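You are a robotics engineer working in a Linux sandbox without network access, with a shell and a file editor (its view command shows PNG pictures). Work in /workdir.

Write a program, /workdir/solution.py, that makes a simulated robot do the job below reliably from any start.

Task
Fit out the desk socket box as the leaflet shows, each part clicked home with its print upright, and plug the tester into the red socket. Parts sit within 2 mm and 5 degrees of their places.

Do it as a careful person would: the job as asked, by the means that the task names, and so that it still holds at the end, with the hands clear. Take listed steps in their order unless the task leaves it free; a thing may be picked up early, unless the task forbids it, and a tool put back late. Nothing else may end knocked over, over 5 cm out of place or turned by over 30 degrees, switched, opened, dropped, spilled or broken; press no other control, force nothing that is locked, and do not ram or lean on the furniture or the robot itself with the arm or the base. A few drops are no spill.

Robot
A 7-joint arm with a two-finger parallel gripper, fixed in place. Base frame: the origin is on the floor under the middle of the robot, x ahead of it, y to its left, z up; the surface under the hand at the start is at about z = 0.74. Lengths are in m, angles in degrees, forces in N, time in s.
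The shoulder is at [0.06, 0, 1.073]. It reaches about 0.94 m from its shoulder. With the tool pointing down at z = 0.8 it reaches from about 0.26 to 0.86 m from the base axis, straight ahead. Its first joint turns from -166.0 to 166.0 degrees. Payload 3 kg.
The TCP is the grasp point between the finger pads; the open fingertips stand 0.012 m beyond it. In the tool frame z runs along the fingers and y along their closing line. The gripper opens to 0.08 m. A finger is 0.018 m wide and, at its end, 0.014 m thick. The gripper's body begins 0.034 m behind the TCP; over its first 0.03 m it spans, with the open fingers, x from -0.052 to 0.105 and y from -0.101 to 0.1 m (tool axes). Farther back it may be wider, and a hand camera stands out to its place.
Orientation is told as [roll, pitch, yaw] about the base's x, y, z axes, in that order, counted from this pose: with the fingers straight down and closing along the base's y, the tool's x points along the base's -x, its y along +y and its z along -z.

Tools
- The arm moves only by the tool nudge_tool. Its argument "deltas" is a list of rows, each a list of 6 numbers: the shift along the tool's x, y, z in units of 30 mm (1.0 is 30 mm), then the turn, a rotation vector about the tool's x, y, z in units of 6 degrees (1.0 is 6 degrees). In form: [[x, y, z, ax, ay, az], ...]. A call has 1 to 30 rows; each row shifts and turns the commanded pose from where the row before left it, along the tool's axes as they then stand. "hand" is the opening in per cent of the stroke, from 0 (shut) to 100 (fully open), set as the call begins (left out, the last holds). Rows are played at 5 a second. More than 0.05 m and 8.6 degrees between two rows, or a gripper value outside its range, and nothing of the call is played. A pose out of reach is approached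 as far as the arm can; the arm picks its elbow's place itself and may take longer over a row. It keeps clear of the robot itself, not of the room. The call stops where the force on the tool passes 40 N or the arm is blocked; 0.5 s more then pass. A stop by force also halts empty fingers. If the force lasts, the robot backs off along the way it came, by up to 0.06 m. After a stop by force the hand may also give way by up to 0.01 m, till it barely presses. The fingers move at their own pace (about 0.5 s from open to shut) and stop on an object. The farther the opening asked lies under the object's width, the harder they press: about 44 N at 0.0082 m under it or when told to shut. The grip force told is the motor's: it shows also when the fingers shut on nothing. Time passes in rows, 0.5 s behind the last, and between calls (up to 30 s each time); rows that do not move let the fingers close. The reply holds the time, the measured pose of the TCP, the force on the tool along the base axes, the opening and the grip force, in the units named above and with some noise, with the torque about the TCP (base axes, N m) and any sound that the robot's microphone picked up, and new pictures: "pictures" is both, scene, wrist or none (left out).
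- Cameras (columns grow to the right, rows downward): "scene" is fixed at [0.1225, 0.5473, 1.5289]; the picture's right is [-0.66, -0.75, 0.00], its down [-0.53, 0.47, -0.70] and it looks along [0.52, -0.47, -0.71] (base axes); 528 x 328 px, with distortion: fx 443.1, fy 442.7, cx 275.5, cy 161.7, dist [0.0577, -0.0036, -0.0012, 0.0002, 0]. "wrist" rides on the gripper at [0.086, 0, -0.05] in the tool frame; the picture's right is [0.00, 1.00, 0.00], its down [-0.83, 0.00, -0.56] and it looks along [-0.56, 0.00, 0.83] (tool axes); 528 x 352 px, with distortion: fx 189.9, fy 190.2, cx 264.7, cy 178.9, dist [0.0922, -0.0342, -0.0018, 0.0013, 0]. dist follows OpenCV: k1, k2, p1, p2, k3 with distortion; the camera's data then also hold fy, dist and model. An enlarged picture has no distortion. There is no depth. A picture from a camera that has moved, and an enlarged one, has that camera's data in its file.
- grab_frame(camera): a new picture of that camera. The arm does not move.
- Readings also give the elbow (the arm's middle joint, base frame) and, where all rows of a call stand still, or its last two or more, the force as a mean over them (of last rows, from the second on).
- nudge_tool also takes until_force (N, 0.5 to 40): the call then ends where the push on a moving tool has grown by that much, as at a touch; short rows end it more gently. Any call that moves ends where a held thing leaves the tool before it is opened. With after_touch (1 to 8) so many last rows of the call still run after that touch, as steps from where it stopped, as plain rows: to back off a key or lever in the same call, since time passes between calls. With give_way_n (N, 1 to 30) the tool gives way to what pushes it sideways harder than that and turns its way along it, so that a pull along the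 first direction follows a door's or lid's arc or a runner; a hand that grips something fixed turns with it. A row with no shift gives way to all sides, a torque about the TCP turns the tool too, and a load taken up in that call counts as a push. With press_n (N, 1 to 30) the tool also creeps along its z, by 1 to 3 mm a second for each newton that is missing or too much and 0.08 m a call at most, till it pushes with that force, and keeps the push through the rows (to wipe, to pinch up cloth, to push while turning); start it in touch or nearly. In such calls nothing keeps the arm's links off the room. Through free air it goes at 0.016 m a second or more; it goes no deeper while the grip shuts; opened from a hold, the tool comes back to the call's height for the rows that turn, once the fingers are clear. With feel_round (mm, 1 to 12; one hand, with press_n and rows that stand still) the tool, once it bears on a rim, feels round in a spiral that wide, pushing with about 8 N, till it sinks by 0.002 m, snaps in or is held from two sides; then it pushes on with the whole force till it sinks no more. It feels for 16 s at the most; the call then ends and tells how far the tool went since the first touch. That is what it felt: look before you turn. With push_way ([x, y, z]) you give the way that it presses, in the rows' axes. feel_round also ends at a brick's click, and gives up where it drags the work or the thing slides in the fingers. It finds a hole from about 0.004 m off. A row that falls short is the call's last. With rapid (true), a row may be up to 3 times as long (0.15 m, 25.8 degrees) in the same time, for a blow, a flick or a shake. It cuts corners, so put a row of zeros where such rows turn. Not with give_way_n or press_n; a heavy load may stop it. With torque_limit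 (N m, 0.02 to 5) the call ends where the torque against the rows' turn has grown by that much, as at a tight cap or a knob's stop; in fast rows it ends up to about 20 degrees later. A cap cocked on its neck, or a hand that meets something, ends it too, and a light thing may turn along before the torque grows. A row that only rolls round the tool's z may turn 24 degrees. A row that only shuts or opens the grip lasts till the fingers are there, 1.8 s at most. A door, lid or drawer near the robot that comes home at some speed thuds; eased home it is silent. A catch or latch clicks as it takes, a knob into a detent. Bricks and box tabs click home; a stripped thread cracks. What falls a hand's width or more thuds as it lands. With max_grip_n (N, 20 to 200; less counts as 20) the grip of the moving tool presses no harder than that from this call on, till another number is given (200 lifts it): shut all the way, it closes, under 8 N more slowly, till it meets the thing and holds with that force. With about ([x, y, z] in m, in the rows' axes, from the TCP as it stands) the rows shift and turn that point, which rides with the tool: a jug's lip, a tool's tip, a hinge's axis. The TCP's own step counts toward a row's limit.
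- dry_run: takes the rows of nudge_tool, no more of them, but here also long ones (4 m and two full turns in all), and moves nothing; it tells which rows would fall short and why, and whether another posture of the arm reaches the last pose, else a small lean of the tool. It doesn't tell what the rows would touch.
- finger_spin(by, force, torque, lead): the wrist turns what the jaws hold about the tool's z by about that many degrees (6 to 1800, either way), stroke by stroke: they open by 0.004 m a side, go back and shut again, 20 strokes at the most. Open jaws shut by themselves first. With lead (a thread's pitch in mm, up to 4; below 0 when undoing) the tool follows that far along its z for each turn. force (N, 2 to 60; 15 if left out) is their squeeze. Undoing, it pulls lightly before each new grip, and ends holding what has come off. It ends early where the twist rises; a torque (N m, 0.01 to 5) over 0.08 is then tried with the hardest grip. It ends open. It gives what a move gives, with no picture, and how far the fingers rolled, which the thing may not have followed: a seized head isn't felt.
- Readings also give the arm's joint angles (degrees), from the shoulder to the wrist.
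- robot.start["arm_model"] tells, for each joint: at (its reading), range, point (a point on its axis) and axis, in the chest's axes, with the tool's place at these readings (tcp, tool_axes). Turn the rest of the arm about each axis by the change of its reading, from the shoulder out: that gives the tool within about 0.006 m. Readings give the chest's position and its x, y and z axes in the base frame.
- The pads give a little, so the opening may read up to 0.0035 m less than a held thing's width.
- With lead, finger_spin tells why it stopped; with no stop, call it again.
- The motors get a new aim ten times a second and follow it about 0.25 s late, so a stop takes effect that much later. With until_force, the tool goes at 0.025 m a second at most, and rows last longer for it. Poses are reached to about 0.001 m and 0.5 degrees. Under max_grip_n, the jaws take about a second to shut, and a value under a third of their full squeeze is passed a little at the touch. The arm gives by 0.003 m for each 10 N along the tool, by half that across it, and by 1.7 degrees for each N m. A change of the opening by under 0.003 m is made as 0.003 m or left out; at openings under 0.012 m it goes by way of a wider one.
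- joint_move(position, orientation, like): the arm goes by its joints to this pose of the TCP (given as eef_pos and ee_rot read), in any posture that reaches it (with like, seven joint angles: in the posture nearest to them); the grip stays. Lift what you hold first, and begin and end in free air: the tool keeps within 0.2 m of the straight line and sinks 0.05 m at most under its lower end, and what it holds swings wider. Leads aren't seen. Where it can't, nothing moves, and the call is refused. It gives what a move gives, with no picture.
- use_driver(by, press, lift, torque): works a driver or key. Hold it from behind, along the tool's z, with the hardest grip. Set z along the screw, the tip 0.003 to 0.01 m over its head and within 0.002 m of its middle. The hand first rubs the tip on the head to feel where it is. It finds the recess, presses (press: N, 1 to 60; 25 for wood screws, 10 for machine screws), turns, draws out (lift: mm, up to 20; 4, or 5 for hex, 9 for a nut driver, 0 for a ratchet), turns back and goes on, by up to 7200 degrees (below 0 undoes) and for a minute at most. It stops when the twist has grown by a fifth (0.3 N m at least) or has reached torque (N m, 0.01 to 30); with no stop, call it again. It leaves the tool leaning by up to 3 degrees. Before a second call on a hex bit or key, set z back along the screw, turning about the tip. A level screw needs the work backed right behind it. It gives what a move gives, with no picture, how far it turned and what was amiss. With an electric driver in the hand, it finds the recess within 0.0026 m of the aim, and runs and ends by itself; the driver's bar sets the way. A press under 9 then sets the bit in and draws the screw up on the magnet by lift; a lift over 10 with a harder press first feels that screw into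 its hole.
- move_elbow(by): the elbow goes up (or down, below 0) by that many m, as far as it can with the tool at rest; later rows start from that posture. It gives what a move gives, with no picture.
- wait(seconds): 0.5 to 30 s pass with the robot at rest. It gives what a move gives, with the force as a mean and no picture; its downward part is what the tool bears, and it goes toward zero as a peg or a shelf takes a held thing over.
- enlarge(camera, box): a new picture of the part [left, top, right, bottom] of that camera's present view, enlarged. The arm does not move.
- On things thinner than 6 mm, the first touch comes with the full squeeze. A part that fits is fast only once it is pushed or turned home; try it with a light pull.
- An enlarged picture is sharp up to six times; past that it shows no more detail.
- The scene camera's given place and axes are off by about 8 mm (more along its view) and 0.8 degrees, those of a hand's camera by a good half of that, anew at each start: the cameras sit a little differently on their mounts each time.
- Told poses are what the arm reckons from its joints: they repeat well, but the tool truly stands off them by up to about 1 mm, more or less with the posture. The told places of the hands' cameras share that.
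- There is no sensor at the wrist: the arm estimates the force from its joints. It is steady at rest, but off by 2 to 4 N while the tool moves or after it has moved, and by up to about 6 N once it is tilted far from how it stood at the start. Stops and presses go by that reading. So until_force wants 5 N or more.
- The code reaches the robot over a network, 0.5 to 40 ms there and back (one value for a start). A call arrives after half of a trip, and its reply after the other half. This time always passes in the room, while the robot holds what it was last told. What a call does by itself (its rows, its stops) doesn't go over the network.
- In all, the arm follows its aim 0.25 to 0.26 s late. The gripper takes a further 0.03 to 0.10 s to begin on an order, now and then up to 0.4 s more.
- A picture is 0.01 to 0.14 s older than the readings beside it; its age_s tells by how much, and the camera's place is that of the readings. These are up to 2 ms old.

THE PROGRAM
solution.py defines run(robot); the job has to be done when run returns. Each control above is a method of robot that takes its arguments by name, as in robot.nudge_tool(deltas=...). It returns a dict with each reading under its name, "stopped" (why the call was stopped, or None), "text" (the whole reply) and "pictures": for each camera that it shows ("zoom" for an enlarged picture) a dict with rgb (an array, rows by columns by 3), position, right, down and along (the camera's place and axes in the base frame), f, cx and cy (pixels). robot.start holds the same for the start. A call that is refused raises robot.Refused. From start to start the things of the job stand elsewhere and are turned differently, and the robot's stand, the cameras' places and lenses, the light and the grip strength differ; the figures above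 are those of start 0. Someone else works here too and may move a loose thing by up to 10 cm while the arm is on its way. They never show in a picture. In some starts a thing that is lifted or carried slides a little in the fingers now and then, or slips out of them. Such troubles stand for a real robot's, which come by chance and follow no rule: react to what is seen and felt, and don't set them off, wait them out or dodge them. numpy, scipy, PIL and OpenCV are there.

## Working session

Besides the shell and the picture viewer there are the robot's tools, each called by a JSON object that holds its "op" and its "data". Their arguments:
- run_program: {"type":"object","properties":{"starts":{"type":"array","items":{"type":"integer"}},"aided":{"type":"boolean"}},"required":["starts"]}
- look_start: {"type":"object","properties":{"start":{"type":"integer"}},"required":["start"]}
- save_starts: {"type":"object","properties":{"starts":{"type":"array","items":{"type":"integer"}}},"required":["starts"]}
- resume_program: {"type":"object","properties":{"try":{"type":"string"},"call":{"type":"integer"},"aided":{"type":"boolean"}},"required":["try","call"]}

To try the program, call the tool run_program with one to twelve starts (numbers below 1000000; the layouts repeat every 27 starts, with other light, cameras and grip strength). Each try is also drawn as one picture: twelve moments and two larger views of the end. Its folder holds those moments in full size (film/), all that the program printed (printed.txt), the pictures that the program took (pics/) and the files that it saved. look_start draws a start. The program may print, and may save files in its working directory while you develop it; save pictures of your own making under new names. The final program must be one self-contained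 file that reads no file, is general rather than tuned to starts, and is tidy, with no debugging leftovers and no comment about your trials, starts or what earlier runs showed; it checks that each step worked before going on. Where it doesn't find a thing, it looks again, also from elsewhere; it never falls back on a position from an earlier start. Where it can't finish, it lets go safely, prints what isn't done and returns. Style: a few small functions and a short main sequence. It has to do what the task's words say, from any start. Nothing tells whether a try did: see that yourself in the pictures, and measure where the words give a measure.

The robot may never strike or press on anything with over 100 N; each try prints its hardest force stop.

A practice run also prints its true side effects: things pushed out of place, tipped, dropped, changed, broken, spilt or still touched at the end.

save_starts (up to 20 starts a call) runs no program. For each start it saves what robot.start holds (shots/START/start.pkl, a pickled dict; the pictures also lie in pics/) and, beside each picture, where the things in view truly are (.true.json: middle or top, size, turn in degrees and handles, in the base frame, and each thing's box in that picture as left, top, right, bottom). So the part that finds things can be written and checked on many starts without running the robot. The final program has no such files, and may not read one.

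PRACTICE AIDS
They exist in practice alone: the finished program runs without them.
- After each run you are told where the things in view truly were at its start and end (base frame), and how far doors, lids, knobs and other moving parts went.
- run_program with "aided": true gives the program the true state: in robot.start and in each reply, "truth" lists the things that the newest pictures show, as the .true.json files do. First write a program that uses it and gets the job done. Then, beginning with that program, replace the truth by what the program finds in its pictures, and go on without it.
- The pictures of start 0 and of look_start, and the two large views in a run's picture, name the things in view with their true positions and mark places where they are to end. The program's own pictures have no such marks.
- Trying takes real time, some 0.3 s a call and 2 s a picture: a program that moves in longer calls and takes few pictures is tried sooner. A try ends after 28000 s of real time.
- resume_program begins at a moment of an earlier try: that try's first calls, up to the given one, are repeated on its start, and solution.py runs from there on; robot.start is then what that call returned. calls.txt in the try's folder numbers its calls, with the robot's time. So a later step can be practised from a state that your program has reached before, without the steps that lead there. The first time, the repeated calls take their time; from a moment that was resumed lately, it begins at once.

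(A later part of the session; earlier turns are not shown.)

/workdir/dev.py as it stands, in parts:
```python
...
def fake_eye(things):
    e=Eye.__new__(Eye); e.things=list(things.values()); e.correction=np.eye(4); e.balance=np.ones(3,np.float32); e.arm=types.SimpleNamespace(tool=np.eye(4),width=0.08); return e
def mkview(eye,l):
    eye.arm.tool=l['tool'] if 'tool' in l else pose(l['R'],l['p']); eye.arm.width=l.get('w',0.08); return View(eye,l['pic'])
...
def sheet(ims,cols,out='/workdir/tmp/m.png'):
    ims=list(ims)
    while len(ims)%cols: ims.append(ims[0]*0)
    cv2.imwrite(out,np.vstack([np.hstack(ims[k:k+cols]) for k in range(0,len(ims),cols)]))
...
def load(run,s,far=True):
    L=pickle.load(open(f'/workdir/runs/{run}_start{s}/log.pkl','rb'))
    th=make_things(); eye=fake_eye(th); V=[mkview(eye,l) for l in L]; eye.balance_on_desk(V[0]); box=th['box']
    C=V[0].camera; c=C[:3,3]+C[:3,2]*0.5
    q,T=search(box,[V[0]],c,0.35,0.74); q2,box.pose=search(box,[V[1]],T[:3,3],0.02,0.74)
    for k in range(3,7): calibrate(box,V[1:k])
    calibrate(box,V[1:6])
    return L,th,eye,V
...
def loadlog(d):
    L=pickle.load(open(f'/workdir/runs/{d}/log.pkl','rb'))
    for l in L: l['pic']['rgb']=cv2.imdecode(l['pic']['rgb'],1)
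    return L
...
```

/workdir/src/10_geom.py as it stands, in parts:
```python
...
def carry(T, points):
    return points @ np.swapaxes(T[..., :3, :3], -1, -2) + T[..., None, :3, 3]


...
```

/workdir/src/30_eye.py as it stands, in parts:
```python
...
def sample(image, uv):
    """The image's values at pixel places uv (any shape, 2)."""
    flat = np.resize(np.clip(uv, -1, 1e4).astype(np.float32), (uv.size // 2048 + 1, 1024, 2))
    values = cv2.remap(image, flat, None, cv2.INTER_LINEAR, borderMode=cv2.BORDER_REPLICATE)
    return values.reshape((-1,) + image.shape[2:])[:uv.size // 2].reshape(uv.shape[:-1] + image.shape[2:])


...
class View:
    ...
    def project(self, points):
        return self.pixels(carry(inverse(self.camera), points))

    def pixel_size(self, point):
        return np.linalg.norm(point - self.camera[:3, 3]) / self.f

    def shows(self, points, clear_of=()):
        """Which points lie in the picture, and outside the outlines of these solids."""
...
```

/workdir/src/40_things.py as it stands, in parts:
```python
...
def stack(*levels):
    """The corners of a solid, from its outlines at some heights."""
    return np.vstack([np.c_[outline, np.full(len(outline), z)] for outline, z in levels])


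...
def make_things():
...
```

```bash
cd /workdir && cat src/85_find.py src/90_job.py src/exp.py dev.py show.py
```

```text
# ---------------------------------------------------------------- finding things

FOUND = 0.6


def overview(cell, point, distance=0.52):
    """A picture of the desk round a point, from high up."""
    angle = bearing(point - cell.kinematics.shoulder)
    yaws, tilts = grid([0, -20, 20], [17, 8, 26, -2, -15]).T
    tools = cell.eye.tool_pose(hand_turn(angle + yaws, tilts), point, distance)
    go_to_any(cell, tools, abs(yaws) / 20 + abs(tilts - 17) / 9)
    return cell.eye.enlarge(cell.eye.size * [0.13, 0], cell.eye.size * [0.87, 0.74])


def find_box(cell):
    """Find the box and the leaflet behind it. Gives the picture in which the box was found."""
    box, leaflet = cell.fixed
    for turned in (-7, -40, 25, -70, 50):
        point = cell.kinematics.shoulder * [1, 1, 0] + 0.62 * turn(Z, cell.work_bearing + turned)[:3, 0] + DESK_GUESS * Z
        with setbacks_told():
            view = overview(cell, point)
            cell.eye.balance_on_desk(view)
            rough = search(box, [view], point, 0.35, DESK_GUESS)[1]
            require(rough is not None, 'the box is not in view')
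            close = cell.eye.look(box.outline(rough, 0.04))
            score, T = search(box, [close], rough[:3, 3], 0.02, DESK_GUESS)
            require(score > FOUND, 'the box is not in view')
            box.pose = T
            score, T = leaning_pose(leaflet, box, view)
            require(score > 0.4, 'the leaflet is not in view')
            leaflet.pose = T
            return close
    raise Setback('the box and its leaflet were not found')


def measure_box(cell, first_view):
    """Look at the box from several sides, to learn its pose and how the camera sits on the hand."""
    box, views = cell.things['box'], [first_view]
    ahead = bearing(box.pose[:3, 3] - cell.kinematics.shoulder)
    for yaw, tilt in ((0, 25), (-90, 0), (0, -20), (90, 0)):
        yaws, tilts = grid([0, -15, 15, -30, 30], [0, 10, -10, -20]).T
        tools = cell.eye.tool_pose(hand_turn(ahead + yaw + yaws, tilt + tilts), box.pose[:3, 3] + 0.02 * Z, 0.21)
        with setbacks_told():
            go_to_any(cell, tools, abs(yaws) / 15 + abs(tilts) / 10)
            views.append(cell.eye.look(box.outline(box.pose, 0.01)))
            calibrate(box, views)
    require(len(views) > 2, 'the box cannot be seen from near by')
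    calibrate(box, views)
    cell.desk.settle_on(box)


def find_loose(cell, things, views, centre, radius):
    """Give each of the things its pose, if the views show it on the desk. The surest is settled first."""
    for thing in things:
        thing.pose = None
    fits = {thing: search(thing, views, centre, radius, cell.desk.height) for thing in things}
    for thing in sorted(things, key=lambda thing: -fits[thing][0]):
        score, T = fits[thing]
        if score > FOUND and cell.desk.distances(T[None, :3, 3])[1:].min(initial=1) < 4 * MM:
            score, T = search(thing, views, centre, radius, cell.desk.height)
        thing.pose = T if score > FOUND else None
    for view in views:
        cell.desk.note(view)


def survey(cell, places=((-0.2, -0.045), (0, -0.045), (0.22, -0.045))):
    """Look for all that is missing, from above these places round the box."""
    box, views = cell.things['box'], []
    for point in carry(box.pose, np.c_[places, np.full(len(places), -box.half[2])]):
        with setbacks_told():
            views.append(overview(cell, point))
    require(views, 'the desk cannot be looked over')
    find_loose(cell, [thing for thing in cell.loose() if thing.pose is None], views, box.pose[:3, 3], 0.55)


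def recheck(cell, centre):
    """Find anew those loose things round the centre that are no longer where they were."""
    view, gone = cell.eye.look(centre + SIGNS * [0.12, 0.12, 0.01]), []
    for thing in cell.loose():
        T = thing.pose
        if T is not None and np.linalg.norm(T[:3, 3] - centre) < 0.08 + thing.half.max():
            shown = len(Edges(view, thing, T).model) > len(thing.edges) / 4
            if shown and quality(thing, refine(thing, T, [view], FLAT), [view]) < FOUND - 0.1:
                gone.append(thing)
    find_loose(cell, gone, [view], centre, 0.2)


def faces_shown(cell, thing, poses, cameras):
    """For each camera place, whether it sees the print of the thing in each of these poses."""
    normals, prints = poses[:, :3, 2], carry(poses, (thing.half[2] + MM) * Z[None])[:, 0]
    others = solids_of(cell.things.values(), thing)
    return np.array([((unit(camera - prints) * normals).sum(1) > 0.35) & unhidden(camera, prints, others)
                     for camera in cameras]).reshape(-1, len(poses))


def inspect(cell, thing):
    """Look at a thing from close by, until it is clear how it lies and which face bears its print."""
    views = []
    yaws, tilts = grid(np.arange(0, 360, 20), [-28, -14, 0, 15]).T
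    for _ in range(4):
        centre = thing.pose[:3, 3]
        poses = np.array([thing.pose, *(thing.pose @ Q for Q in thing.lookalikes)])
        unseen = ~faces_shown(cell, thing, poses, [view.camera[:3, 3] for view in views]).any(0)
        if not unseen[0]:
            return
        tools = cell.eye.tool_pose(hand_turn(yaws, tilts), centre, 0.17 + thing.half.max())
        cameras = (tools @ cell.eye.mount)[:, :3, 3]
        news = faces_shown(cell, thing, poses, cameras) & unseen
        others = solids_of(cell.things.values(), thing)
        clear = np.array([unhidden(camera, thing.outline(thing.pose, -2 * MM), others).mean() for camera in cameras])
        costs = 4 * (1 - clear) - 2 * news[:, 0] - 3 * news.sum(1) / unseen.sum() + abs(tilts) / 30
        try:
            go_to_any(cell, tools, np.where(news.any(1) | (not views), costs, np.inf))
        except Setback:
            if views:
                return
            raise
        if not views:
            recheck(cell, centre)
            require(thing.pose is not None, f'the {thing.name} is no longer where it was')
        views.append(cell.eye.look(thing.outline(thing.pose, 0.012)))
        score, T = right_way_round(thing, refine(thing, slide(thing, thing.pose, views, 6 * MM), views, FLAT), views)
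        thing.pose = T if score > FOUND else None
        require(thing.pose is not None, f'the {thing.name} is not where it seemed to be')


def locate(cell, thing):
    """Know the thing's pose, wherever it has got to."""
    for places in (((-0.2, -0.045), (0, -0.045), (0.22, -0.045)), ((0.3, -0.2), (0.3, 0.08), (-0.25, 0.08), (-0.2, -0.2))):
        if thing.pose is None:
            survey(cell, places)
    require(thing.pose is not None, f'the {thing.name} is not to be seen')
    inspect(cell, thing)


# ---------------------------------------------------------------- taking and fitting parts

Seat = collections.namedtuple('Seat', 'host place entry')
SEATS = {name: Seat('box', (BAYS[name][0], 0, 13), 28) for name in ('red', 'white', 'data', 'charger', 'switch')}
SEATS.update({name: Seat('data', (*hole, 18), 18.2) for name, hole in JACK_HOLES.items()})
SEATS.update(bezel=Seat('box', (0, 0, 26), 14), tester=Seat('red', (0, 0, 39), PIN_LENGTH))
PUSH = 30


def check_place(cell, thing, leeway):
    """Measure a thing once more from where the hand is."""
    view = cell.eye.look(thing.outline(thing.pose, 0.008))
    T = refine(thing, thing.pose, [view], leeway, start=slide(thing, thing.pose, [view], 3 * MM))
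    require(quality(thing, T, [view]) > FOUND - 0.1, f'the {thing.name} is not where it was')
    thing.pose = T


def check_hold(cell):
    """Measure how the held thing sits between the fingers. It can slide and turn along the pads only."""
    thing, tool = cell.held, cell.arm.tool
    guess, axes = tool @ inverse(cell.grip), tool[:3, :3]
    view = cell.eye.look(thing.outline(guess, 0.008))
    leeway, fits = slack([5, 0.5, 5], [0.5, 10, 0.5], axes), []
    for angles in ((0,), (-7, 7, -15, 15, -25, 25)):
        starts = [slide(thing, tool @ turn(Y, angle) @ inverse(cell.grip), [view], 7 * MM, axes.T[::2]) for angle in angles]
        fits += [refine(thing, T, [view], leeway) for T in starts + [guess]]
        score, T = best_of(thing, fits, [view])
        if score > 0.75:
            break
    require(score > FOUND - 0.1, f'the {thing.name} is not in the fingers as it was taken')
    thing.pose, cell.grip = T, inverse(T) @ tool


def take(cell, thing, plan):
    arm = cell.arm
    arm.grip(plan.opening)
    travel(cell, raised(thing.pose @ plan.grip, 0.05))
    check_place(cell, thing, slack([5, 5, 1], [0.3, 0.3, 5]))
    tool = thing.pose @ plan.grip
    arm.settle(raised(tool, 0.04))
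    if not arm.sink(0.04, 8, 4 * MM):
        require(gap(arm.tool, tool)[0] < 2.5 * MM, f'the fingers met something on the way to the {thing.name}')
        arm.glide(raised(arm.tool, 0.5 * MM))
    arm.grip(0)
    require(abs(arm.width - plan.span + MM) < 4 * MM, f'the fingers missed the {thing.name}')
    cell.held, cell.grip = thing, plan.grip @ shift(carry(inverse(tool), arm.tool[None, :3, 3])[0] * [1, 0, 1])
    require(arm.glide(raised(arm.aim, 0.03), 0.008), f'the {thing.name} did not come up: {arm.stopped}')


def let_go(cell):
    """Take the load off, open the fingers a little and rise."""
    arm = cell.arm
    arm.glide(arm.tool)
    if cell.held:
        cell.held.pose = arm.tool @ inverse(cell.grip)
    cell.held = None
    arm.grip(arm.width + 0.01)
    arm.glide(raised(arm.aim, 0.04), 0.01)


def line_up(cell, goal):
    """Bring the held thing over its goal by eye, and past the rim if there is one. Gives the way left to go."""
    arm, host = cell.arm, goal.host
    seat = inverse(host.pose) @ goal.pose if host else goal.pose

    def over(height):
        return raised(host.pose @ seat if host else seat, goal.entry + height) @ cell.grip

    hides_host = host and cell.held.long
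    for offset in np.array([(0, 0), (0, 0), (1, 0), (-1, 0), (0, 1), (0, -1)]) * 1.2 * MM:
        travel(cell, shift(-0.07 * host.pose[:3, 1]) @ over(0.035) if hides_host else over(0.012))
        check_hold(cell)
        if host:
            check_place(cell, host, slack([2, 2, 1], [0.1, 0.1, 0.3 if host.long else 3]))
        if hides_host:
            arm.glide(over(0.035))
        arm.settle(shift([*offset, 0]) @ over(2.5 * MM))
        if not goal.entry or arm.sink(8.5 * MM, 6):
            return arm.tool[2, 3] - over(-goal.entry)[2, 3]
    raise Setback(f'the {cell.held.name} does not go into the {host.name}')


def set_down(cell, goal):
    cell.arm.sink(line_up(cell, goal) + 3 * MM, 5)
    let_go(cell)


def recover(cell):
    if cell.held and cell.arm.width < 5 * MM:
        cell.held.pose, cell.held = None, None
    require(not cell.held, 'held')
    cell.arm.grip(cell.arm.width + 0.01)


def fit(cell, name):
    """Bring one part from where it lies to its place."""
    thing, block, arm, seat = cell.things[name], cell.things['block'], cell.arm, SEATS[name]
    host, home = cell.things[seat.host], shift(np.array(seat.place) * MM)
    for _ in range(8):
        with setbacks_told():
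            locate(cell, thing)
            homes = [Goal(host.pose @ home @ turn(Z, yaw), 0, host, seat.entry * MM) for yaw in (0, 180)[:1 + thing.dark_foot]]
            plan = cell.planner.next_move(thing, homes, block)
            take(cell, thing, plan)
            if plan.goal.host is not host:
                set_down(cell, plan.goal)
                continue
            arm.sounds.clear()
            arm.sink(line_up(cell, plan.goal) + 10 * MM, PUSH)
            let_go(cell)
            thing.pose = host.pose @ home
            cell.fixed.append(thing)
            return
        recover(cell)
    raise Setback(f'the {thing.name} is not fitted')


def run(robot):
    cell = Cell(robot)
    measure_box(cell, find_box(cell))
    survey(cell)
    for name in SEATS:
        fit(cell, name)


# ======== dev harness
import pickle, sys, time, traceback, os
LOG, OUT, CALLS, TRUTH = [], [], [0], {}
_NAMES = {'white socket module': 'white', 'red socket module': 'red', 'switch module': 'switch', 'charger module': 'charger', 'data module': 'data', 'yellow network jack': 'yellow', 'blue network jack': 'blue', 'socket box bezel': 'bezel', 'socket tester': 'tester'}
CELL = [None]
def say(*a):
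    OUT.append(__import__('re').sub(r' +', ' ', f'[{CALLS[0]}] ' + ' '.join(str(x) for x in a)).replace('[ ', '[').replace(' ]', ']'))
def _stack():
    f, names = sys._getframe(2), []
    while f and f.f_code.co_name != 'run':
        if not f.f_code.co_name.startswith(('_', '<')): names.append(f.f_code.co_name)
        f = f.f_back
    return '/'.join(names[::-1])
class _Robot:
    def __init__(self, robot, start):
        self._r, self.start, self.Refused = robot, start, robot.Refused
    def __getattr__(self, name):
        def _call(**kw):
            CALLS[0] += 1
            r = getattr(self._r, name)(**kw)
            for t in r.get('truth') or []:
                TRUTH[_NAMES.get(t['name'], t['name'])] = t
            c = CELL[0]
            if name == 'enlarge':
                p = dict(r['pictures']['zoom']); p['rgb'] = cv2.imencode('.png', p['rgb'])[1]
                LOG.append(dict(call=CALLS[0], tag=_stack(), pic=p, tool=c.arm.tool, w=c.arm.width, truth=r.get('truth'), corr=c.eye.correction.copy(), balance=c.eye.balance, poses={n: t.pose for n, t in c.things.items()}, held=c.held and c.held.name, grip=c.grip))
                say('  pic', len(LOG) - 1, _stack().split('/')[-3])
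            else:
                T = told_pose(r); e = step_between(c.arm.aim, T) if name == 'nudge_tool' else np.zeros(6)
                say('   ', _stack().replace('fit/', '').replace('/glide', ''), 't%.0f' % r['time_s'], (T[:3, 3] * 1000).round(1), 'err', (e[:3] * 1000).round(1), np.degrees(e[3:]).round(2), 'F', np.round(r['force'], 1), 'w%.1f' % (r['grip_width'] * 1000), r.get('heard') or '', (r['stopped'] or '')[:60])
            return r
        return _call
def _err(name):
    c = CELL[0]; th = c.things[name]
    if th.pose is None: return f'{name}:None'
    if name not in TRUTH: return f'{name}:{(th.pose[:3, 3] * 1000).round(1)}'
    t = TRUTH[name]; mid = carry(th.pose, ((th.corners.min(0) + th.corners.max(0)) / 2)[None])[0]
    return f"{name}: d{((mid - t['centre']) * 1000).round(1)} tilt {np.degrees(np.arccos(np.clip(th.pose[2, 2], -1, 1))):.1f}/{t['tilt']} yaw {bearing(th.pose[:3, 0]):.1f}/{t['yaw']} z {t['centre'][2]}"
def _key(thing): return [n for n, t in CELL[0].things.items() if t is thing][0]
def _wrap(name, after):
    f = globals()[name]
    def _g(*a, **k):
        t = time.process_time(); r = f(*a, **k); say(name, after(r, *a), '(%.1fs)' % (time.process_time() - t)); return r
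    globals()[name] = _g
def _state(label):
    c = CELL[0]
    pickle.dump(dict(call=CALLS[0], poses={n: t.pose for n, t in c.things.items()}, corr=c.eye.correction, balance=c.eye.balance, desk=(c.desk.height, c.desk.corner, c.desk.bare.astype(np.float16)), fixed=[_key(t) for t in c.fixed], aim=c.arm.aim, posture=c.arm.posture, start=START[0]), open(f'state_{label}.pkl', 'wb'))
START, _Q = [None], [0]
_quality = quality
def quality(*a):
    _Q[0] = _quality(*a); return _Q[0]
_wrap('measure_box', lambda r, c, v: f"{_err('box')} yaw {bearing(c.things['box'].pose[:3, 0]):.2f} corr {(step_between(np.eye(4), c.eye.correction) * 1000).round(1)}")
_wrap('find_loose', lambda r, c, things, *a: ' | '.join(_err(_key(t)) for t in things))
_wrap('inspect', lambda r, c, t: _err(_key(t)) + ' q%.2f' % _quality.__call__(t, t.pose, [VIEW[0]]))
_wrap('check_place', lambda r, c, t, *a: _err(_key(t)) + ' q%.2f' % _Q[0])
_wrap('check_hold', lambda r, c: _err(_key(c.held)) + f' grip {(c.grip[:3, 3] * 1000).round(1)} q{_quality(c.held, c.held.pose, [VIEW[0]]):.2f}')
VIEW = [None]
_enl = Eye.enlarge
def _enlarge(self, *a):
    VIEW[0] = _enl(self, *a); return VIEW[0]
Eye.enlarge = _enlarge
_next = Planner.next_move
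def _next_move(self, thing, *a):
    t = time.process_time(); p = _next(self, thing, *a); A, B = thing.pose @ p.grip, p.goal.pose @ p.grip
    say('plan', thing.name, 'cost %.1f' % p.cost, 'grip', (p.grip[:3, 3] * 1000).round(1), 'span %.0f' % (p.span * 1000), 'tilts %.0f %.0f' % (tilt_of(A), tilt_of(B)), 'goal', p.goal.pose[:3, 3].round(3), '(%.1fs)' % (time.process_time() - t)); return p
Planner.next_move = _next_move
_print = print
def print(*a):
    say('PRINT', *a); _print(f'[{CALLS[0]}]', *a)
_fit = fit
def fit(cell, name):
    if cell.things[name] in cell.fixed: return
    _state(name); say('==== fit', name)
    if name == os.environ.get('X', STOP): raise SystemExit
    return _fit(cell, name)
_Cell, _run = Cell, run
RESUME, STOP = None, None
def Cell(robot):
    c = CELL[0] = _Cell(robot)
    if RESUME:
        s = RESUME
        for n, T in s['poses'].items(): c.things[n].pose = T
        c.eye.correction, c.eye.balance, c.fixed = s['corr'], s['balance'], [c.things[n] for n in s['fixed']]
        c.desk.height, c.desk.corner, c.desk.bare = s['desk'][0], s['desk'][1], s['desk'][2].astype(np.float32)
        c.arm.read(robot._r.start); c.arm.aim = s['aim']; CALLS[0] = s['call']
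        globals().update(find_box=lambda c: None, measure_box=lambda c, v: None)
        real = survey
        def _skip(*a): globals()['survey'] = real
        globals()['survey'] = _skip
    return c
def run(robot):
    global RESUME
    np.set_printoptions(precision=4, suppress=True, linewidth=200)
    if robot.start['time_s'] > 1: RESUME = pickle.load(open('/workdir/resume.pkl', 'rb'))
    START[0] = RESUME['start'] if RESUME else dict(robot.start)
    t0 = time.time()
    try:
        _run(_Robot(robot, START[0]))
    except SystemExit:
        pass
    except Exception:
        say(traceback.format_exc()); _print(traceback.format_exc()[-400:])
    finally:
        say('real %.0f cpu %.0f' % (time.time() - t0, time.process_time()))
        pickle.dump(LOG, open('log.pkl', 'wb')); open('trace.txt', 'w').write('\n'.join(OUT) + '\n')
# dev helpers: offline views from logs, overlays
import pickle, time, json, glob, types, numpy as np, cv2
src=''.join(open(f).read() for f in sorted(glob.glob('/workdir/src/[0-9][0-9]_*.py')))
exec(compile(src,'sol','exec'))
np.set_printoptions(precision=3,suppress=True,linewidth=200)
def fake_eye(things):
    e=Eye.__new__(Eye); e.things=list(things.values()); e.correction=np.eye(4); e.balance=np.ones(3,np.float32); e.arm=types.SimpleNamespace(tool=np.eye(4),width=0.08); return e
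def mkview(eye,l):
    eye.arm.tool=l['tool'] if 'tool' in l else pose(l['R'],l['p']); eye.arm.width=l.get('w',0.08); return View(eye,l['pic'])
def overlay(view,things,scale=1,poses=None):
    im=np.ascontiguousarray(np.clip(view.image,0,255).astype(np.uint8)[:352,:,::-1])
    im=cv2.resize(im,None,fx=scale,fy=scale,interpolation=cv2.INTER_CUBIC)
    for k,t in enumerate(things):
        T=t.pose if poses is None else poses[k]
        if T is None: continue
        e=Edges(view,t,T)
        if not len(e.model): continue
        s=e.support(T)
        for p,o in zip(view.project(carry(T,e.model[:,0])),s):
            cv2.circle(im,tuple(np.int32(((p+0.5)*scale-0.5)*16)),12,(255,0,255) if o>0.5 else (255,255,0),-1,cv2.LINE_AA,4)
    out=np.zeros((int(352*scale),int(528*scale),3),np.uint8); out[:im.shape[0],:im.shape[1]]=im[:out.shape[0],:out.shape[1]]
    return out
def sheet(ims,cols,out='/workdir/tmp/m.png'):
    ims=list(ims)
    while len(ims)%cols: ims.append(ims[0]*0)
    cv2.imwrite(out,np.vstack([np.hstack(ims[k:k+cols]) for k in range(0,len(ims),cols)]))
NAMES={'white socket module':'white','red socket module':'red','switch module':'switch','charger module':'charger','data module':'data','yellow network jack':'yellow','blue network jack':'blue','socket box bezel':'bezel','socket tester':'tester'}
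def truth_pose(th,t):
    n=NAMES[t['name']]; T=shift(t['centre'])@turn(Z,t['yaw'])
    if t['tilt']>45: T=T@(turn(X,90)@shift([0,0,0.0095]) if n=='tester' else turn(Y,-90))
    if n=='switch': T=T@shift([0,0,-0.001])
    return n,T
def load(run,s,far=True):
    L=pickle.load(open(f'/workdir/runs/{run}_start{s}/log.pkl','rb'))
    th=make_things(); eye=fake_eye(th); V=[mkview(eye,l) for l in L]; eye.balance_on_desk(V[0]); box=th['box']
    C=V[0].camera; c=C[:3,3]+C[:3,2]*0.5
    q,T=search(box,[V[0]],c,0.35,0.74); q2,box.pose=search(box,[V[1]],T[:3,3],0.02,0.74)
    for k in range(3,7): calibrate(box,V[1:k])
    calibrate(box,V[1:6])
    return L,th,eye,V
def state_cell(path):
    s=pickle.load(open(path,'rb')); c=Cell(types.SimpleNamespace(start=s['start']))
    for n,T in s['poses'].items(): c.things[n].pose=T
    c.eye.correction,c.eye.balance,c.fixed=s['corr'],s['balance'],[c.things[n] for n in s['fixed']]
    c.desk.height,c.desk.corner,c.desk.bare=s['desk'][0],s['desk'][1],s['desk'][2].astype(np.float32)
    c.arm.aim=c.arm.tool=s['aim']; c.arm.posture=s['posture']
    return c
def loadlog(d):
    L=pickle.load(open(f'/workdir/runs/{d}/log.pkl','rb'))
    for l in L: l['pic']['rgb']=cv2.imdecode(l['pic']['rgb'],1)
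    return L
def logview(l,th=None):
    th=th or make_things(); eye=fake_eye(th); eye.correction=l['corr']; eye.balance=l['balance']
    for n,T in l['poses'].items(): th[n].pose=T
    return th,mkview(eye,l)
# show.py run_startK "[pics]" cols scale : logged pictures with the poses as they stood at the NEXT logged picture
from dev import *
import sys
L=loadlog(sys.argv[1]); ims=[]; sc=float(sys.argv[4]) if len(sys.argv)>4 else 1
for k in eval(sys.argv[2]):
    l=L[k]; nxt=L[min(k+1,len(L)-1)]; th,v=logview(l)
    if 'check_hold' in l['tag'] or 'inspect' in l['tag'] or 'recheck' in l['tag']:
        for n,T in nxt['poses'].items():
            if T is not None and not (nxt['held'] and not l['held']): th[n].pose=T
    if 'check_place' in l['tag']:
        for t in th.values():
            if t.pose is not None and t.name!=l['held'] and v.shows(t.pose[None,:3,3])[0]: t.pose=refine(t,t.pose,[v],slack([2,2,1],[.1,.1,1]))
    im=overlay(v,[t for t in th.values()] if len(sys.argv)<6 else [])
    cv2.putText(im,f"{k} {l['tag'].split('/')[-3]}",(4,14),0,0.5,(0,255,255),1); ims.append(cv2.resize(im,None,fx=sc,fy=sc,interpolation=cv2.INTER_AREA))
sheet(ims,int(sys.argv[3]))
```

View /workdir/start0/pics/000_scene.png

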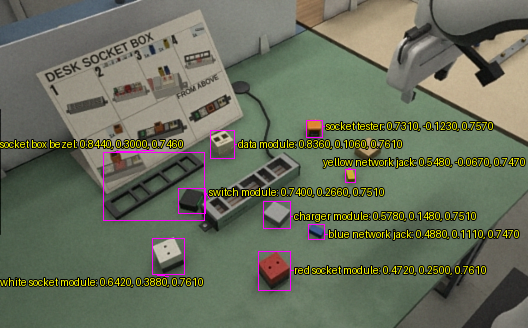

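```bash
cd /workdir && ls runs | tr '\n' ' '; ls shots | tr '\n' ' '; ls shots/3 shots/3/pics; cat shots/3/pics/*scene*.true.json | head -c 1500; ls runs/010_start3 runs/010_start3/pics | head -40; cat t9.py
```

```text
002_start0 003_start0 005_start0 006_start0 007_start0 008_start0 008_start1 008_start10 008_start11 008_start2 008_start3 008_start4 008_start5 008_start6 008_start7 008_start8 008_start9 009_start0 009_start1 009_start10 009_start11 009_start2 009_start3 009_start4 009_start5 009_start6 009_start7 009_start8 009_start9 010_start0 010_start1 010_start2 010_start3 010_start4 010_start5 010_start6 010_start7 010_start8 010_start9 011_start0 011_start2 012_start0 013_start0 014_start0 015_start1 015_start2 015_start4 015_start5 0 1 10 11 12 13 14 15 16 17 18 19 2 27 28 29 3 30 31 32 33 34 35 36 37 38 39 4 40 41 42 43 44 45 46 5 6 7 8 9 shots/3:
pics
start.pkl

shots/3/pics:
000_scene.json
000_scene.png
000_scene.true.json
000_wrist.json
000_wrist.png
000_wrist.true.json
{"time_s": 0.0, "things": [{"name": "white socket module", "centre": [0.463, 0.441, 0.761], "size": [0.045, 0.045, 0.042], "yaw": 51.0, "tilt": 0, "foot_top_z": [0.74, 0.782], "box": [240, 167, 266, 198]}, {"name": "red socket module", "centre": [0.368, 0.62, 0.761], "size": [0.045, 0.045, 0.042], "yaw": 113.0, "tilt": 0, "foot_top_z": [0.74, 0.782], "box": [257, 115, 278, 141]}, {"name": "switch module", "centre": [0.4, 0.498, 0.751], "size": [0.022, 0.045, 0.044], "yaw": 177.0, "tilt": 90, "foot_top_z": [0.74, 0.762], "box": [233, 149, 260, 171]}, {"name": "charger module", "centre": [0.656, 0.546, 0.751], "size": [0.022, 0.045, 0.042], "yaw": -34.0, "tilt": 90, "foot_top_z": [0.74, 0.762], "box": [342, 184, 372, 209]}, {"name": "data module", "centre": [0.632, 0.307, 0.761], "size": [0.045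, 0.045, 0.042], "yaw": 70.0, "tilt": 0, "foot_top_z": [0.74, 0.782], "box": [263, 243, 299, 286]}, {"name": "yellow network jack", "centre": [0.667, 0.629, 0.747], "size": [0.015, 0.017, 0.031], "yaw": 68.0, "tilt": 90, "foot_top_z": [0.74, 0.755], "box": [371, 172, 387, 186]}, {"name": "blue network jack", "centre": [0.721, 0.321, 0.747], "size": [0.015, 0.017, 0.031], "yaw": 24.0, "tilt": 90, "foot_top_z": [0.74, 0.755], "box": [318, 281, 338, 298]}, {"name": "socket box bezel", "centre": [0.501, 0.723, 0.746], "size": [0.244, 0.058, 0.012], "yaw": 144.0, "tilt": 0, "foot_top_z": [0.74, 0.752], "box": [307, 104, 368, 166]}, {"name": "socket tester", "centre": [0.505, 0.372, 0.757], "siruns/010_start3:
calls.txt
film
film.png
log.pkl
pics
printed.txt
solution.py
state_red.pkl
trace.txt

runs/010_start3/pics:
000_scene.json
000_scene.png
000_wrist.json
000_wrist.png
002_zoom.json
002_zoom.png
003_zoom.json
003_zoom.png
006_zoom.json
006_zoom.png
008_zoom.json
008_zoom.png
011_zoom.json
011_zoom.png
013_zoom.json
013_zoom.png
016_zoom.json
016_zoom.png
018_zoom.json
018_zoom.png
020_zoom.json
020_zoom.png
from dev import *
ims=[]
for s in range(10):
    L=loadlog(f'010_start{s}'); st=pickle.load(open(f'runs/010_start{s}/state_red.pkl','rb')); th=make_things()
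    for n,T in st['poses'].items(): th[n].pose=T
    eye=fake_eye(th); eye.correction=st['corr']; eye.balance=st['balance']; d=Desk(th.values()); d.settle_on(th['box'])
    for l in L[-3:]: d.note(mkview(eye,l))
    d.find_walls(); e=[np.abs((inverse(d.frame)@T)[:3,3]).max()-1 for T,_ in d.walls]; print(s,np.round(e,3),(inverse(d.frame)@shift([0.06,0,0.74]))[:2,3])
    ims.append(cv2.resize(cv2.cvtColor(np.uint8(d.bare.T[::-1]*127+128),cv2.COLOR_GRAY2BGR),(310,310),interpolation=cv2.INTER_AREA))
sheet(ims,5)
```

```bash
cd /workdir && cat > t10.py <<'E'
from dev import *
ims=[]
for s in range(10):
    L=loadlog(f'010_start{s}'); st=pickle.load(open(f'runs/010_start{s}/state_red.pkl','rb')); th=make_things()
    for n,T in st['poses'].items(): th[n].pose=T
    eye=fake_eye(th); eye.correction=st['corr']; eye.balance=st['balance']; lf=th['leaflet']
    xs=np.linspace(-0.0,0.211,380); ys=np.linspace(0.0,-0.151,270)
    pts=carry(lf.pose,np.stack(np.meshgrid(xs,ys,[0.0015],indexing='xy'),-1).reshape(-1,3))
    best=max((mkview(eye,l) for l in L),key=lambda v: v.shows(pts,v.fingers).mean()**3/v.pixel_size(pts.mean(0)))
    ims.append(np.uint8(sample(best.image,best.project(pts)).reshape(270,380,3)[...,::-1].clip(0,255)))
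sheet(ims,4)
E
python3 t10.py
```

```text
(no output)
```

View /workdir/tmp/m.png

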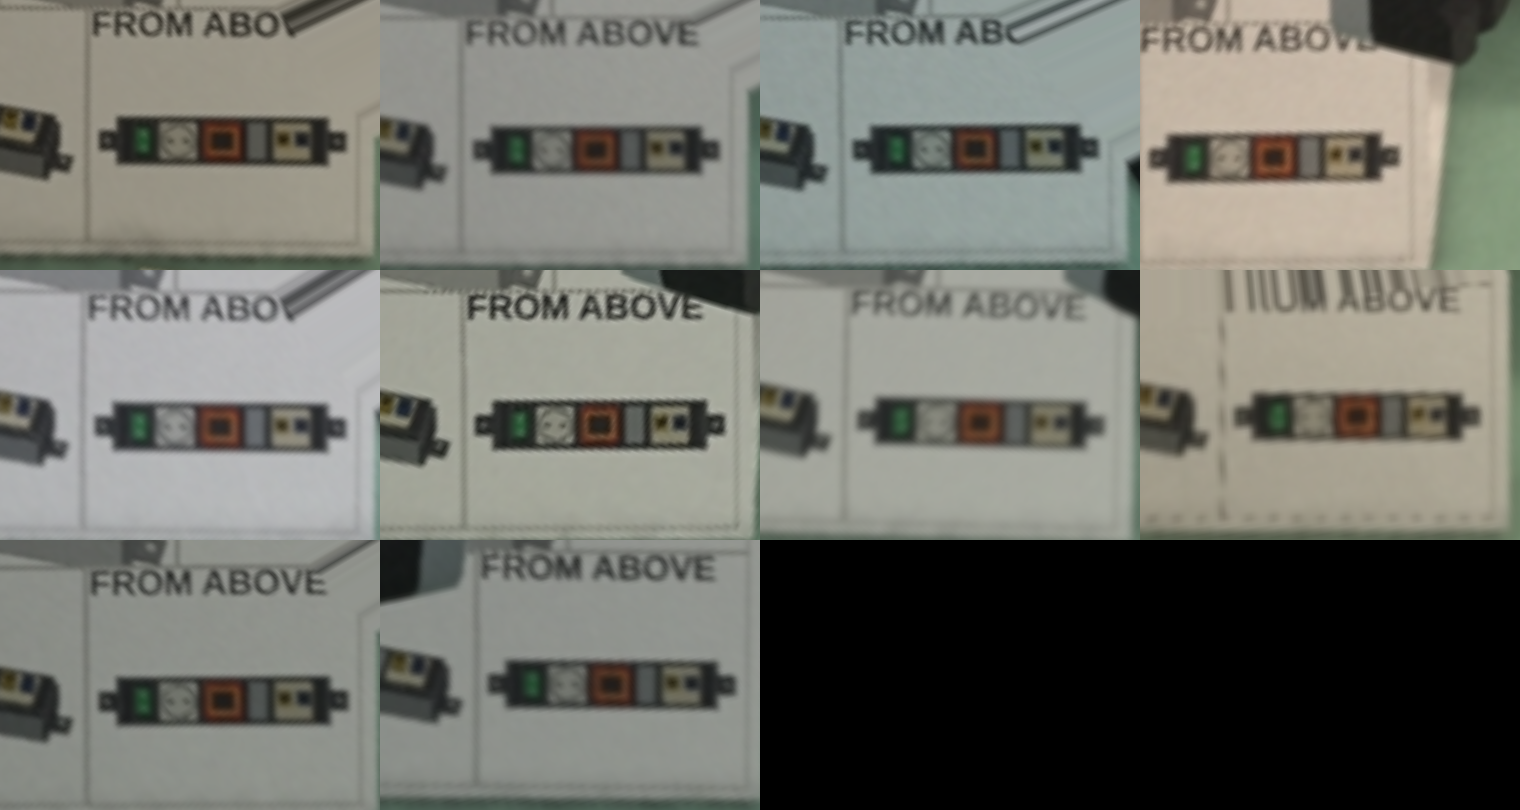

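```bash
cd /workdir && ls pics tmp | head -60; ls runs/002_start0/pics runs/003_start0/pics | head -60
```

```text
pics:

tmp:
a.png
b.png
eye0.npy
eye1.npy
face_bezel.png
face_block.png
face_blue.png
face_charger.png
face_data.png
face_red.png
face_switch.png
face_tester.png
face_yellow.png
fit_bezel.png
fit_block.png
fit_blue.png
fit_charger.png
fit_data.png
fit_red.png
fit_switch.png
fit_tester.png
fit_yellow.png
l5
m.png
s0.png
s1.png
s2.png
s3.png
runs/002_start0/pics:
000_scene.json
000_scene.png
000_wrist.json
000_wrist.png
001_zoom.json
001_zoom.png
002_zoom.json
002_zoom.png
003_zoom.json
003_zoom.png
004_zoom.json
004_zoom.png
005_zoom.json
005_zoom.png
006_zoom.json
006_zoom.png
007_zoom.json
007_zoom.png

runs/003_start0/pics:
000_scene.json
000_scene.png
000_wrist.json
000_wrist.png
002_zoom.json
002_zoom.png
005_zoom.json
005_zoom.png
007_zoom.json
007_zoom.png
010_zoom.json
010_zoom.png
013_zoom.json
013_zoom.png
015_zoom.json
015_zoom.png
018_zoom.json
018_zoom.png
020_zoom.json
020_zoom.png
023_zoom.json
023_zoom.png
025_zoom.json
025_zoom.png
028_zoom.json
028_zoom.png
030_zoom.json
030_zoom.png
033_zoom.json
033_zoom.png
035_zoom.json
035_zoom.png
038_zoom.json
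038_zoom.png
040_zoom.json
040_zoom.png
043_zoom.json
043_zoom.png
045_zoom.json
```

```bash
cd /workdir && python3 - <<'E'
import cv2,numpy as np,glob
ims=[cv2.imread(f) for f in sorted(glob.glob('runs/002_start0/pics/00[1-6]_zoom.png'))]
ims=[cv2.resize(i,(528,340)) for i in ims]
cv2.imwrite('tmp/m.png',np.vstack([np.hstack(ims[:3]),np.hstack(ims[3:6])]))
E
```

```text
(no output)
```

View /workdir/tmp/m.png

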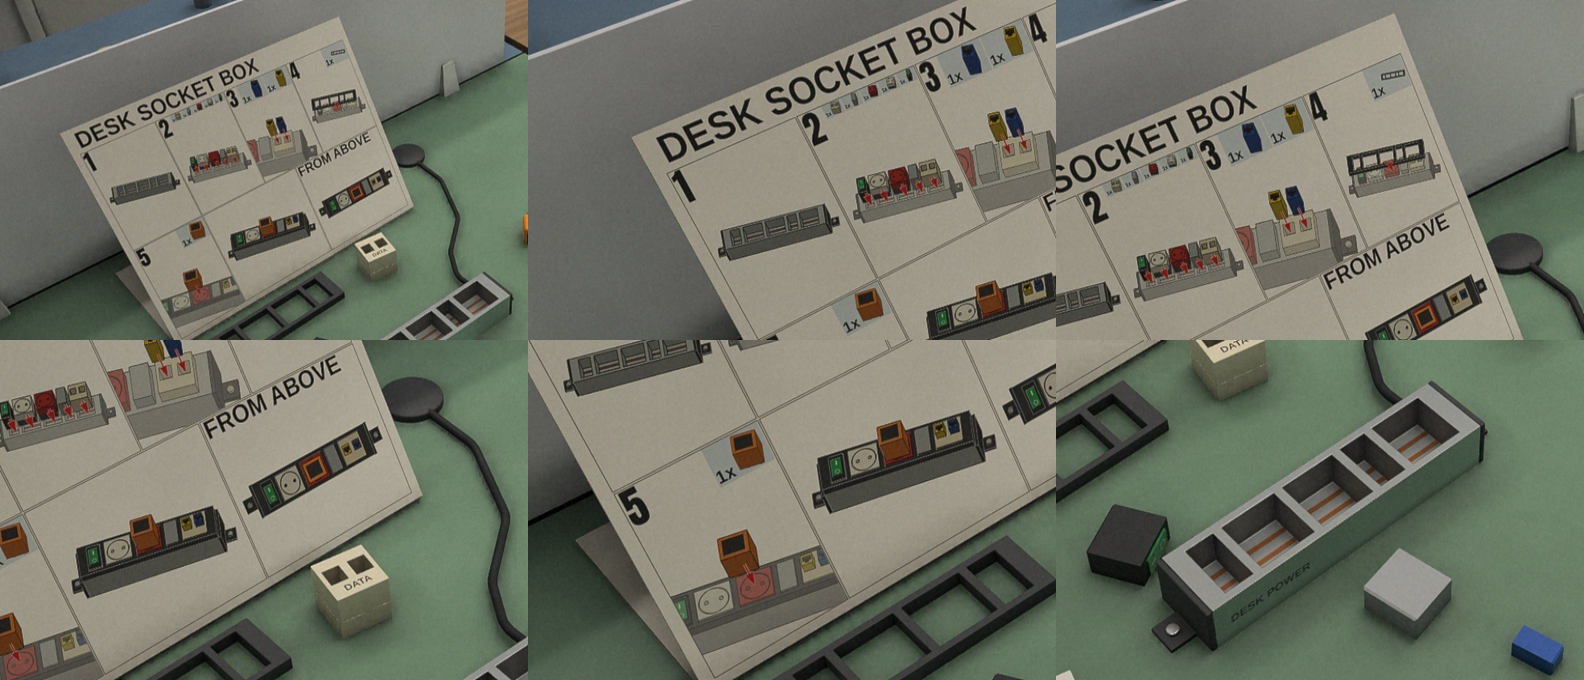

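```bash
cd /workdir && grep -h "inspect\|check_hold\|check_place" runs/015_start*/trace.txt | grep -v "pic \|/" | head -0; grep -hE "^\[[0-9]+\] (inspect|check_hold|check_place)" runs/015_start[124]/trace.txt | sed -E 's/^\[[0-9]+\] //' | awk '{for(i=1;i<=NF;i++) if($i ~ /^q[01]/) q=$i; split($2,a,":"); k=$1" "a[1]; s[k]=s[k]" "substr(q,2)} END{for(k in s) print k, s[k]}' | sort; grep -n "====\|real" runs/015_start1/trace.txt; cat t7.py
```

```text
check_hold bezel  0.77 0.80 0.80
check_hold blue  0.80 0.84 0.75
check_hold charger  0.84 0.79 0.85 0.76 0.77 0.69
check_hold data  0.70 0.77 0.76
check_hold red  0.84 0.76 0.77
check_hold switch  0.72 0.84 0.73 0.77 0.77 0.78 0.77 0.77 0.85 0.78
check_hold white  0.75 0.74 0.71 0.75 0.73 0.75
check_hold yellow  0.55 0.81 0.72
check_place bezel  0.85 0.85 0.81
check_place block  0.85 0.86 0.87 0.85 0.64 0.87
check_place blue  0.92 0.94 0.76
check_place box  0.63 0.68 0.75 0.60 0.59 0.55 0.58 0.59 0.62 0.58 0.52 0.77 0.66 0.76 0.63 0.72 0.58 0.66 0.67 0.61
check_place charger  0.95 0.85 0.94 0.86 0.79 0.85
check_place data  0.88 0.80 0.74 0.87 0.87
check_place red  0.83 0.89 0.90
check_place switch  0.93 0.84 0.83 0.94 0.96 0.83
check_place white  0.82 0.90 0.87 0.86 0.89 0.78 0.82
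check_place yellow  0.84 0.80 0.78
inspect bezel  0.89 0.90 0.88
inspect blue  0.81 0.92 0.74
inspect charger  0.87 0.88 0.93 0.89 0.92 0.91
inspect data  0.50 0.88 0.86 0.88
inspect red  0.90 0.92 0.90
inspect switch  0.89 0.91 0.80 0.92 0.92 0.80
inspect white  0.86 0.92 0.92 0.90 0.94 0.91 0.91 0.94
inspect yellow  0.90 0.93 0.73
20:[17] ==== fit red
55:[45] ==== fit white
146:[118] ==== fit data
211:[169] ==== fit charger
275:[220] ==== fit switch
431:[348] ==== fit yellow
535:[434] ==== fit blue
633:[514] ==== fit bezel
749:[591] real 501 cpu 55
from dev import *
import sys
for d in sys.argv[1:]:
    c=state_cell(d+'/state_red.pkl'); th=c.things; out=d[-7:]+': '; t0=time.time()
    L=loadlog(d.split('/')[-1])
    for l in L:
        for t in l['truth']:
            if t['name'] in NAMES:
                n,P=truth_pose(th,t)
                if P[:3,2]@th[n].pose[:3,2]<0.9 and t['tilt'] in (0,90): th[n].pose=raised(P,c.desk.height-0.74)
    for name,f in FITTINGS.items():
        thing=th[name]; host=th[f.host]; seat=shift(np.array(f.place)*MM); seats=[seat,seat@turn(Z,180)] if thing.dark_foot else [seat]
        out+=f' {name}'
        for k in range(5):
            homes=[(0,raised(host.pose@T,f.let_go*MM)) for T in seats]
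            try: p=c.planner.next_move(thing,homes,th['block'])
            except Setback as e: out+=' NOWAY'; thing.pose=host.pose@seat; break
            A,B=thing.pose@p.grip,p.goal@p.grip
            home=any(p.goal is h for _,h in homes); kind='H' if home else 'B' if np.linalg.norm(p.goal[:2,3]-th['block'].pose[:2,3])<0.01 else 'D'
            out+=f' {kind}{p.cost:.1f}({tilt_of(A):.0f},{tilt_of(B):.0f})'
            thing.pose=p.goal
            if home: thing.pose=host.pose@seat; break
    print(out,f'{time.time()-t0:.0f}s',flush=True)
```

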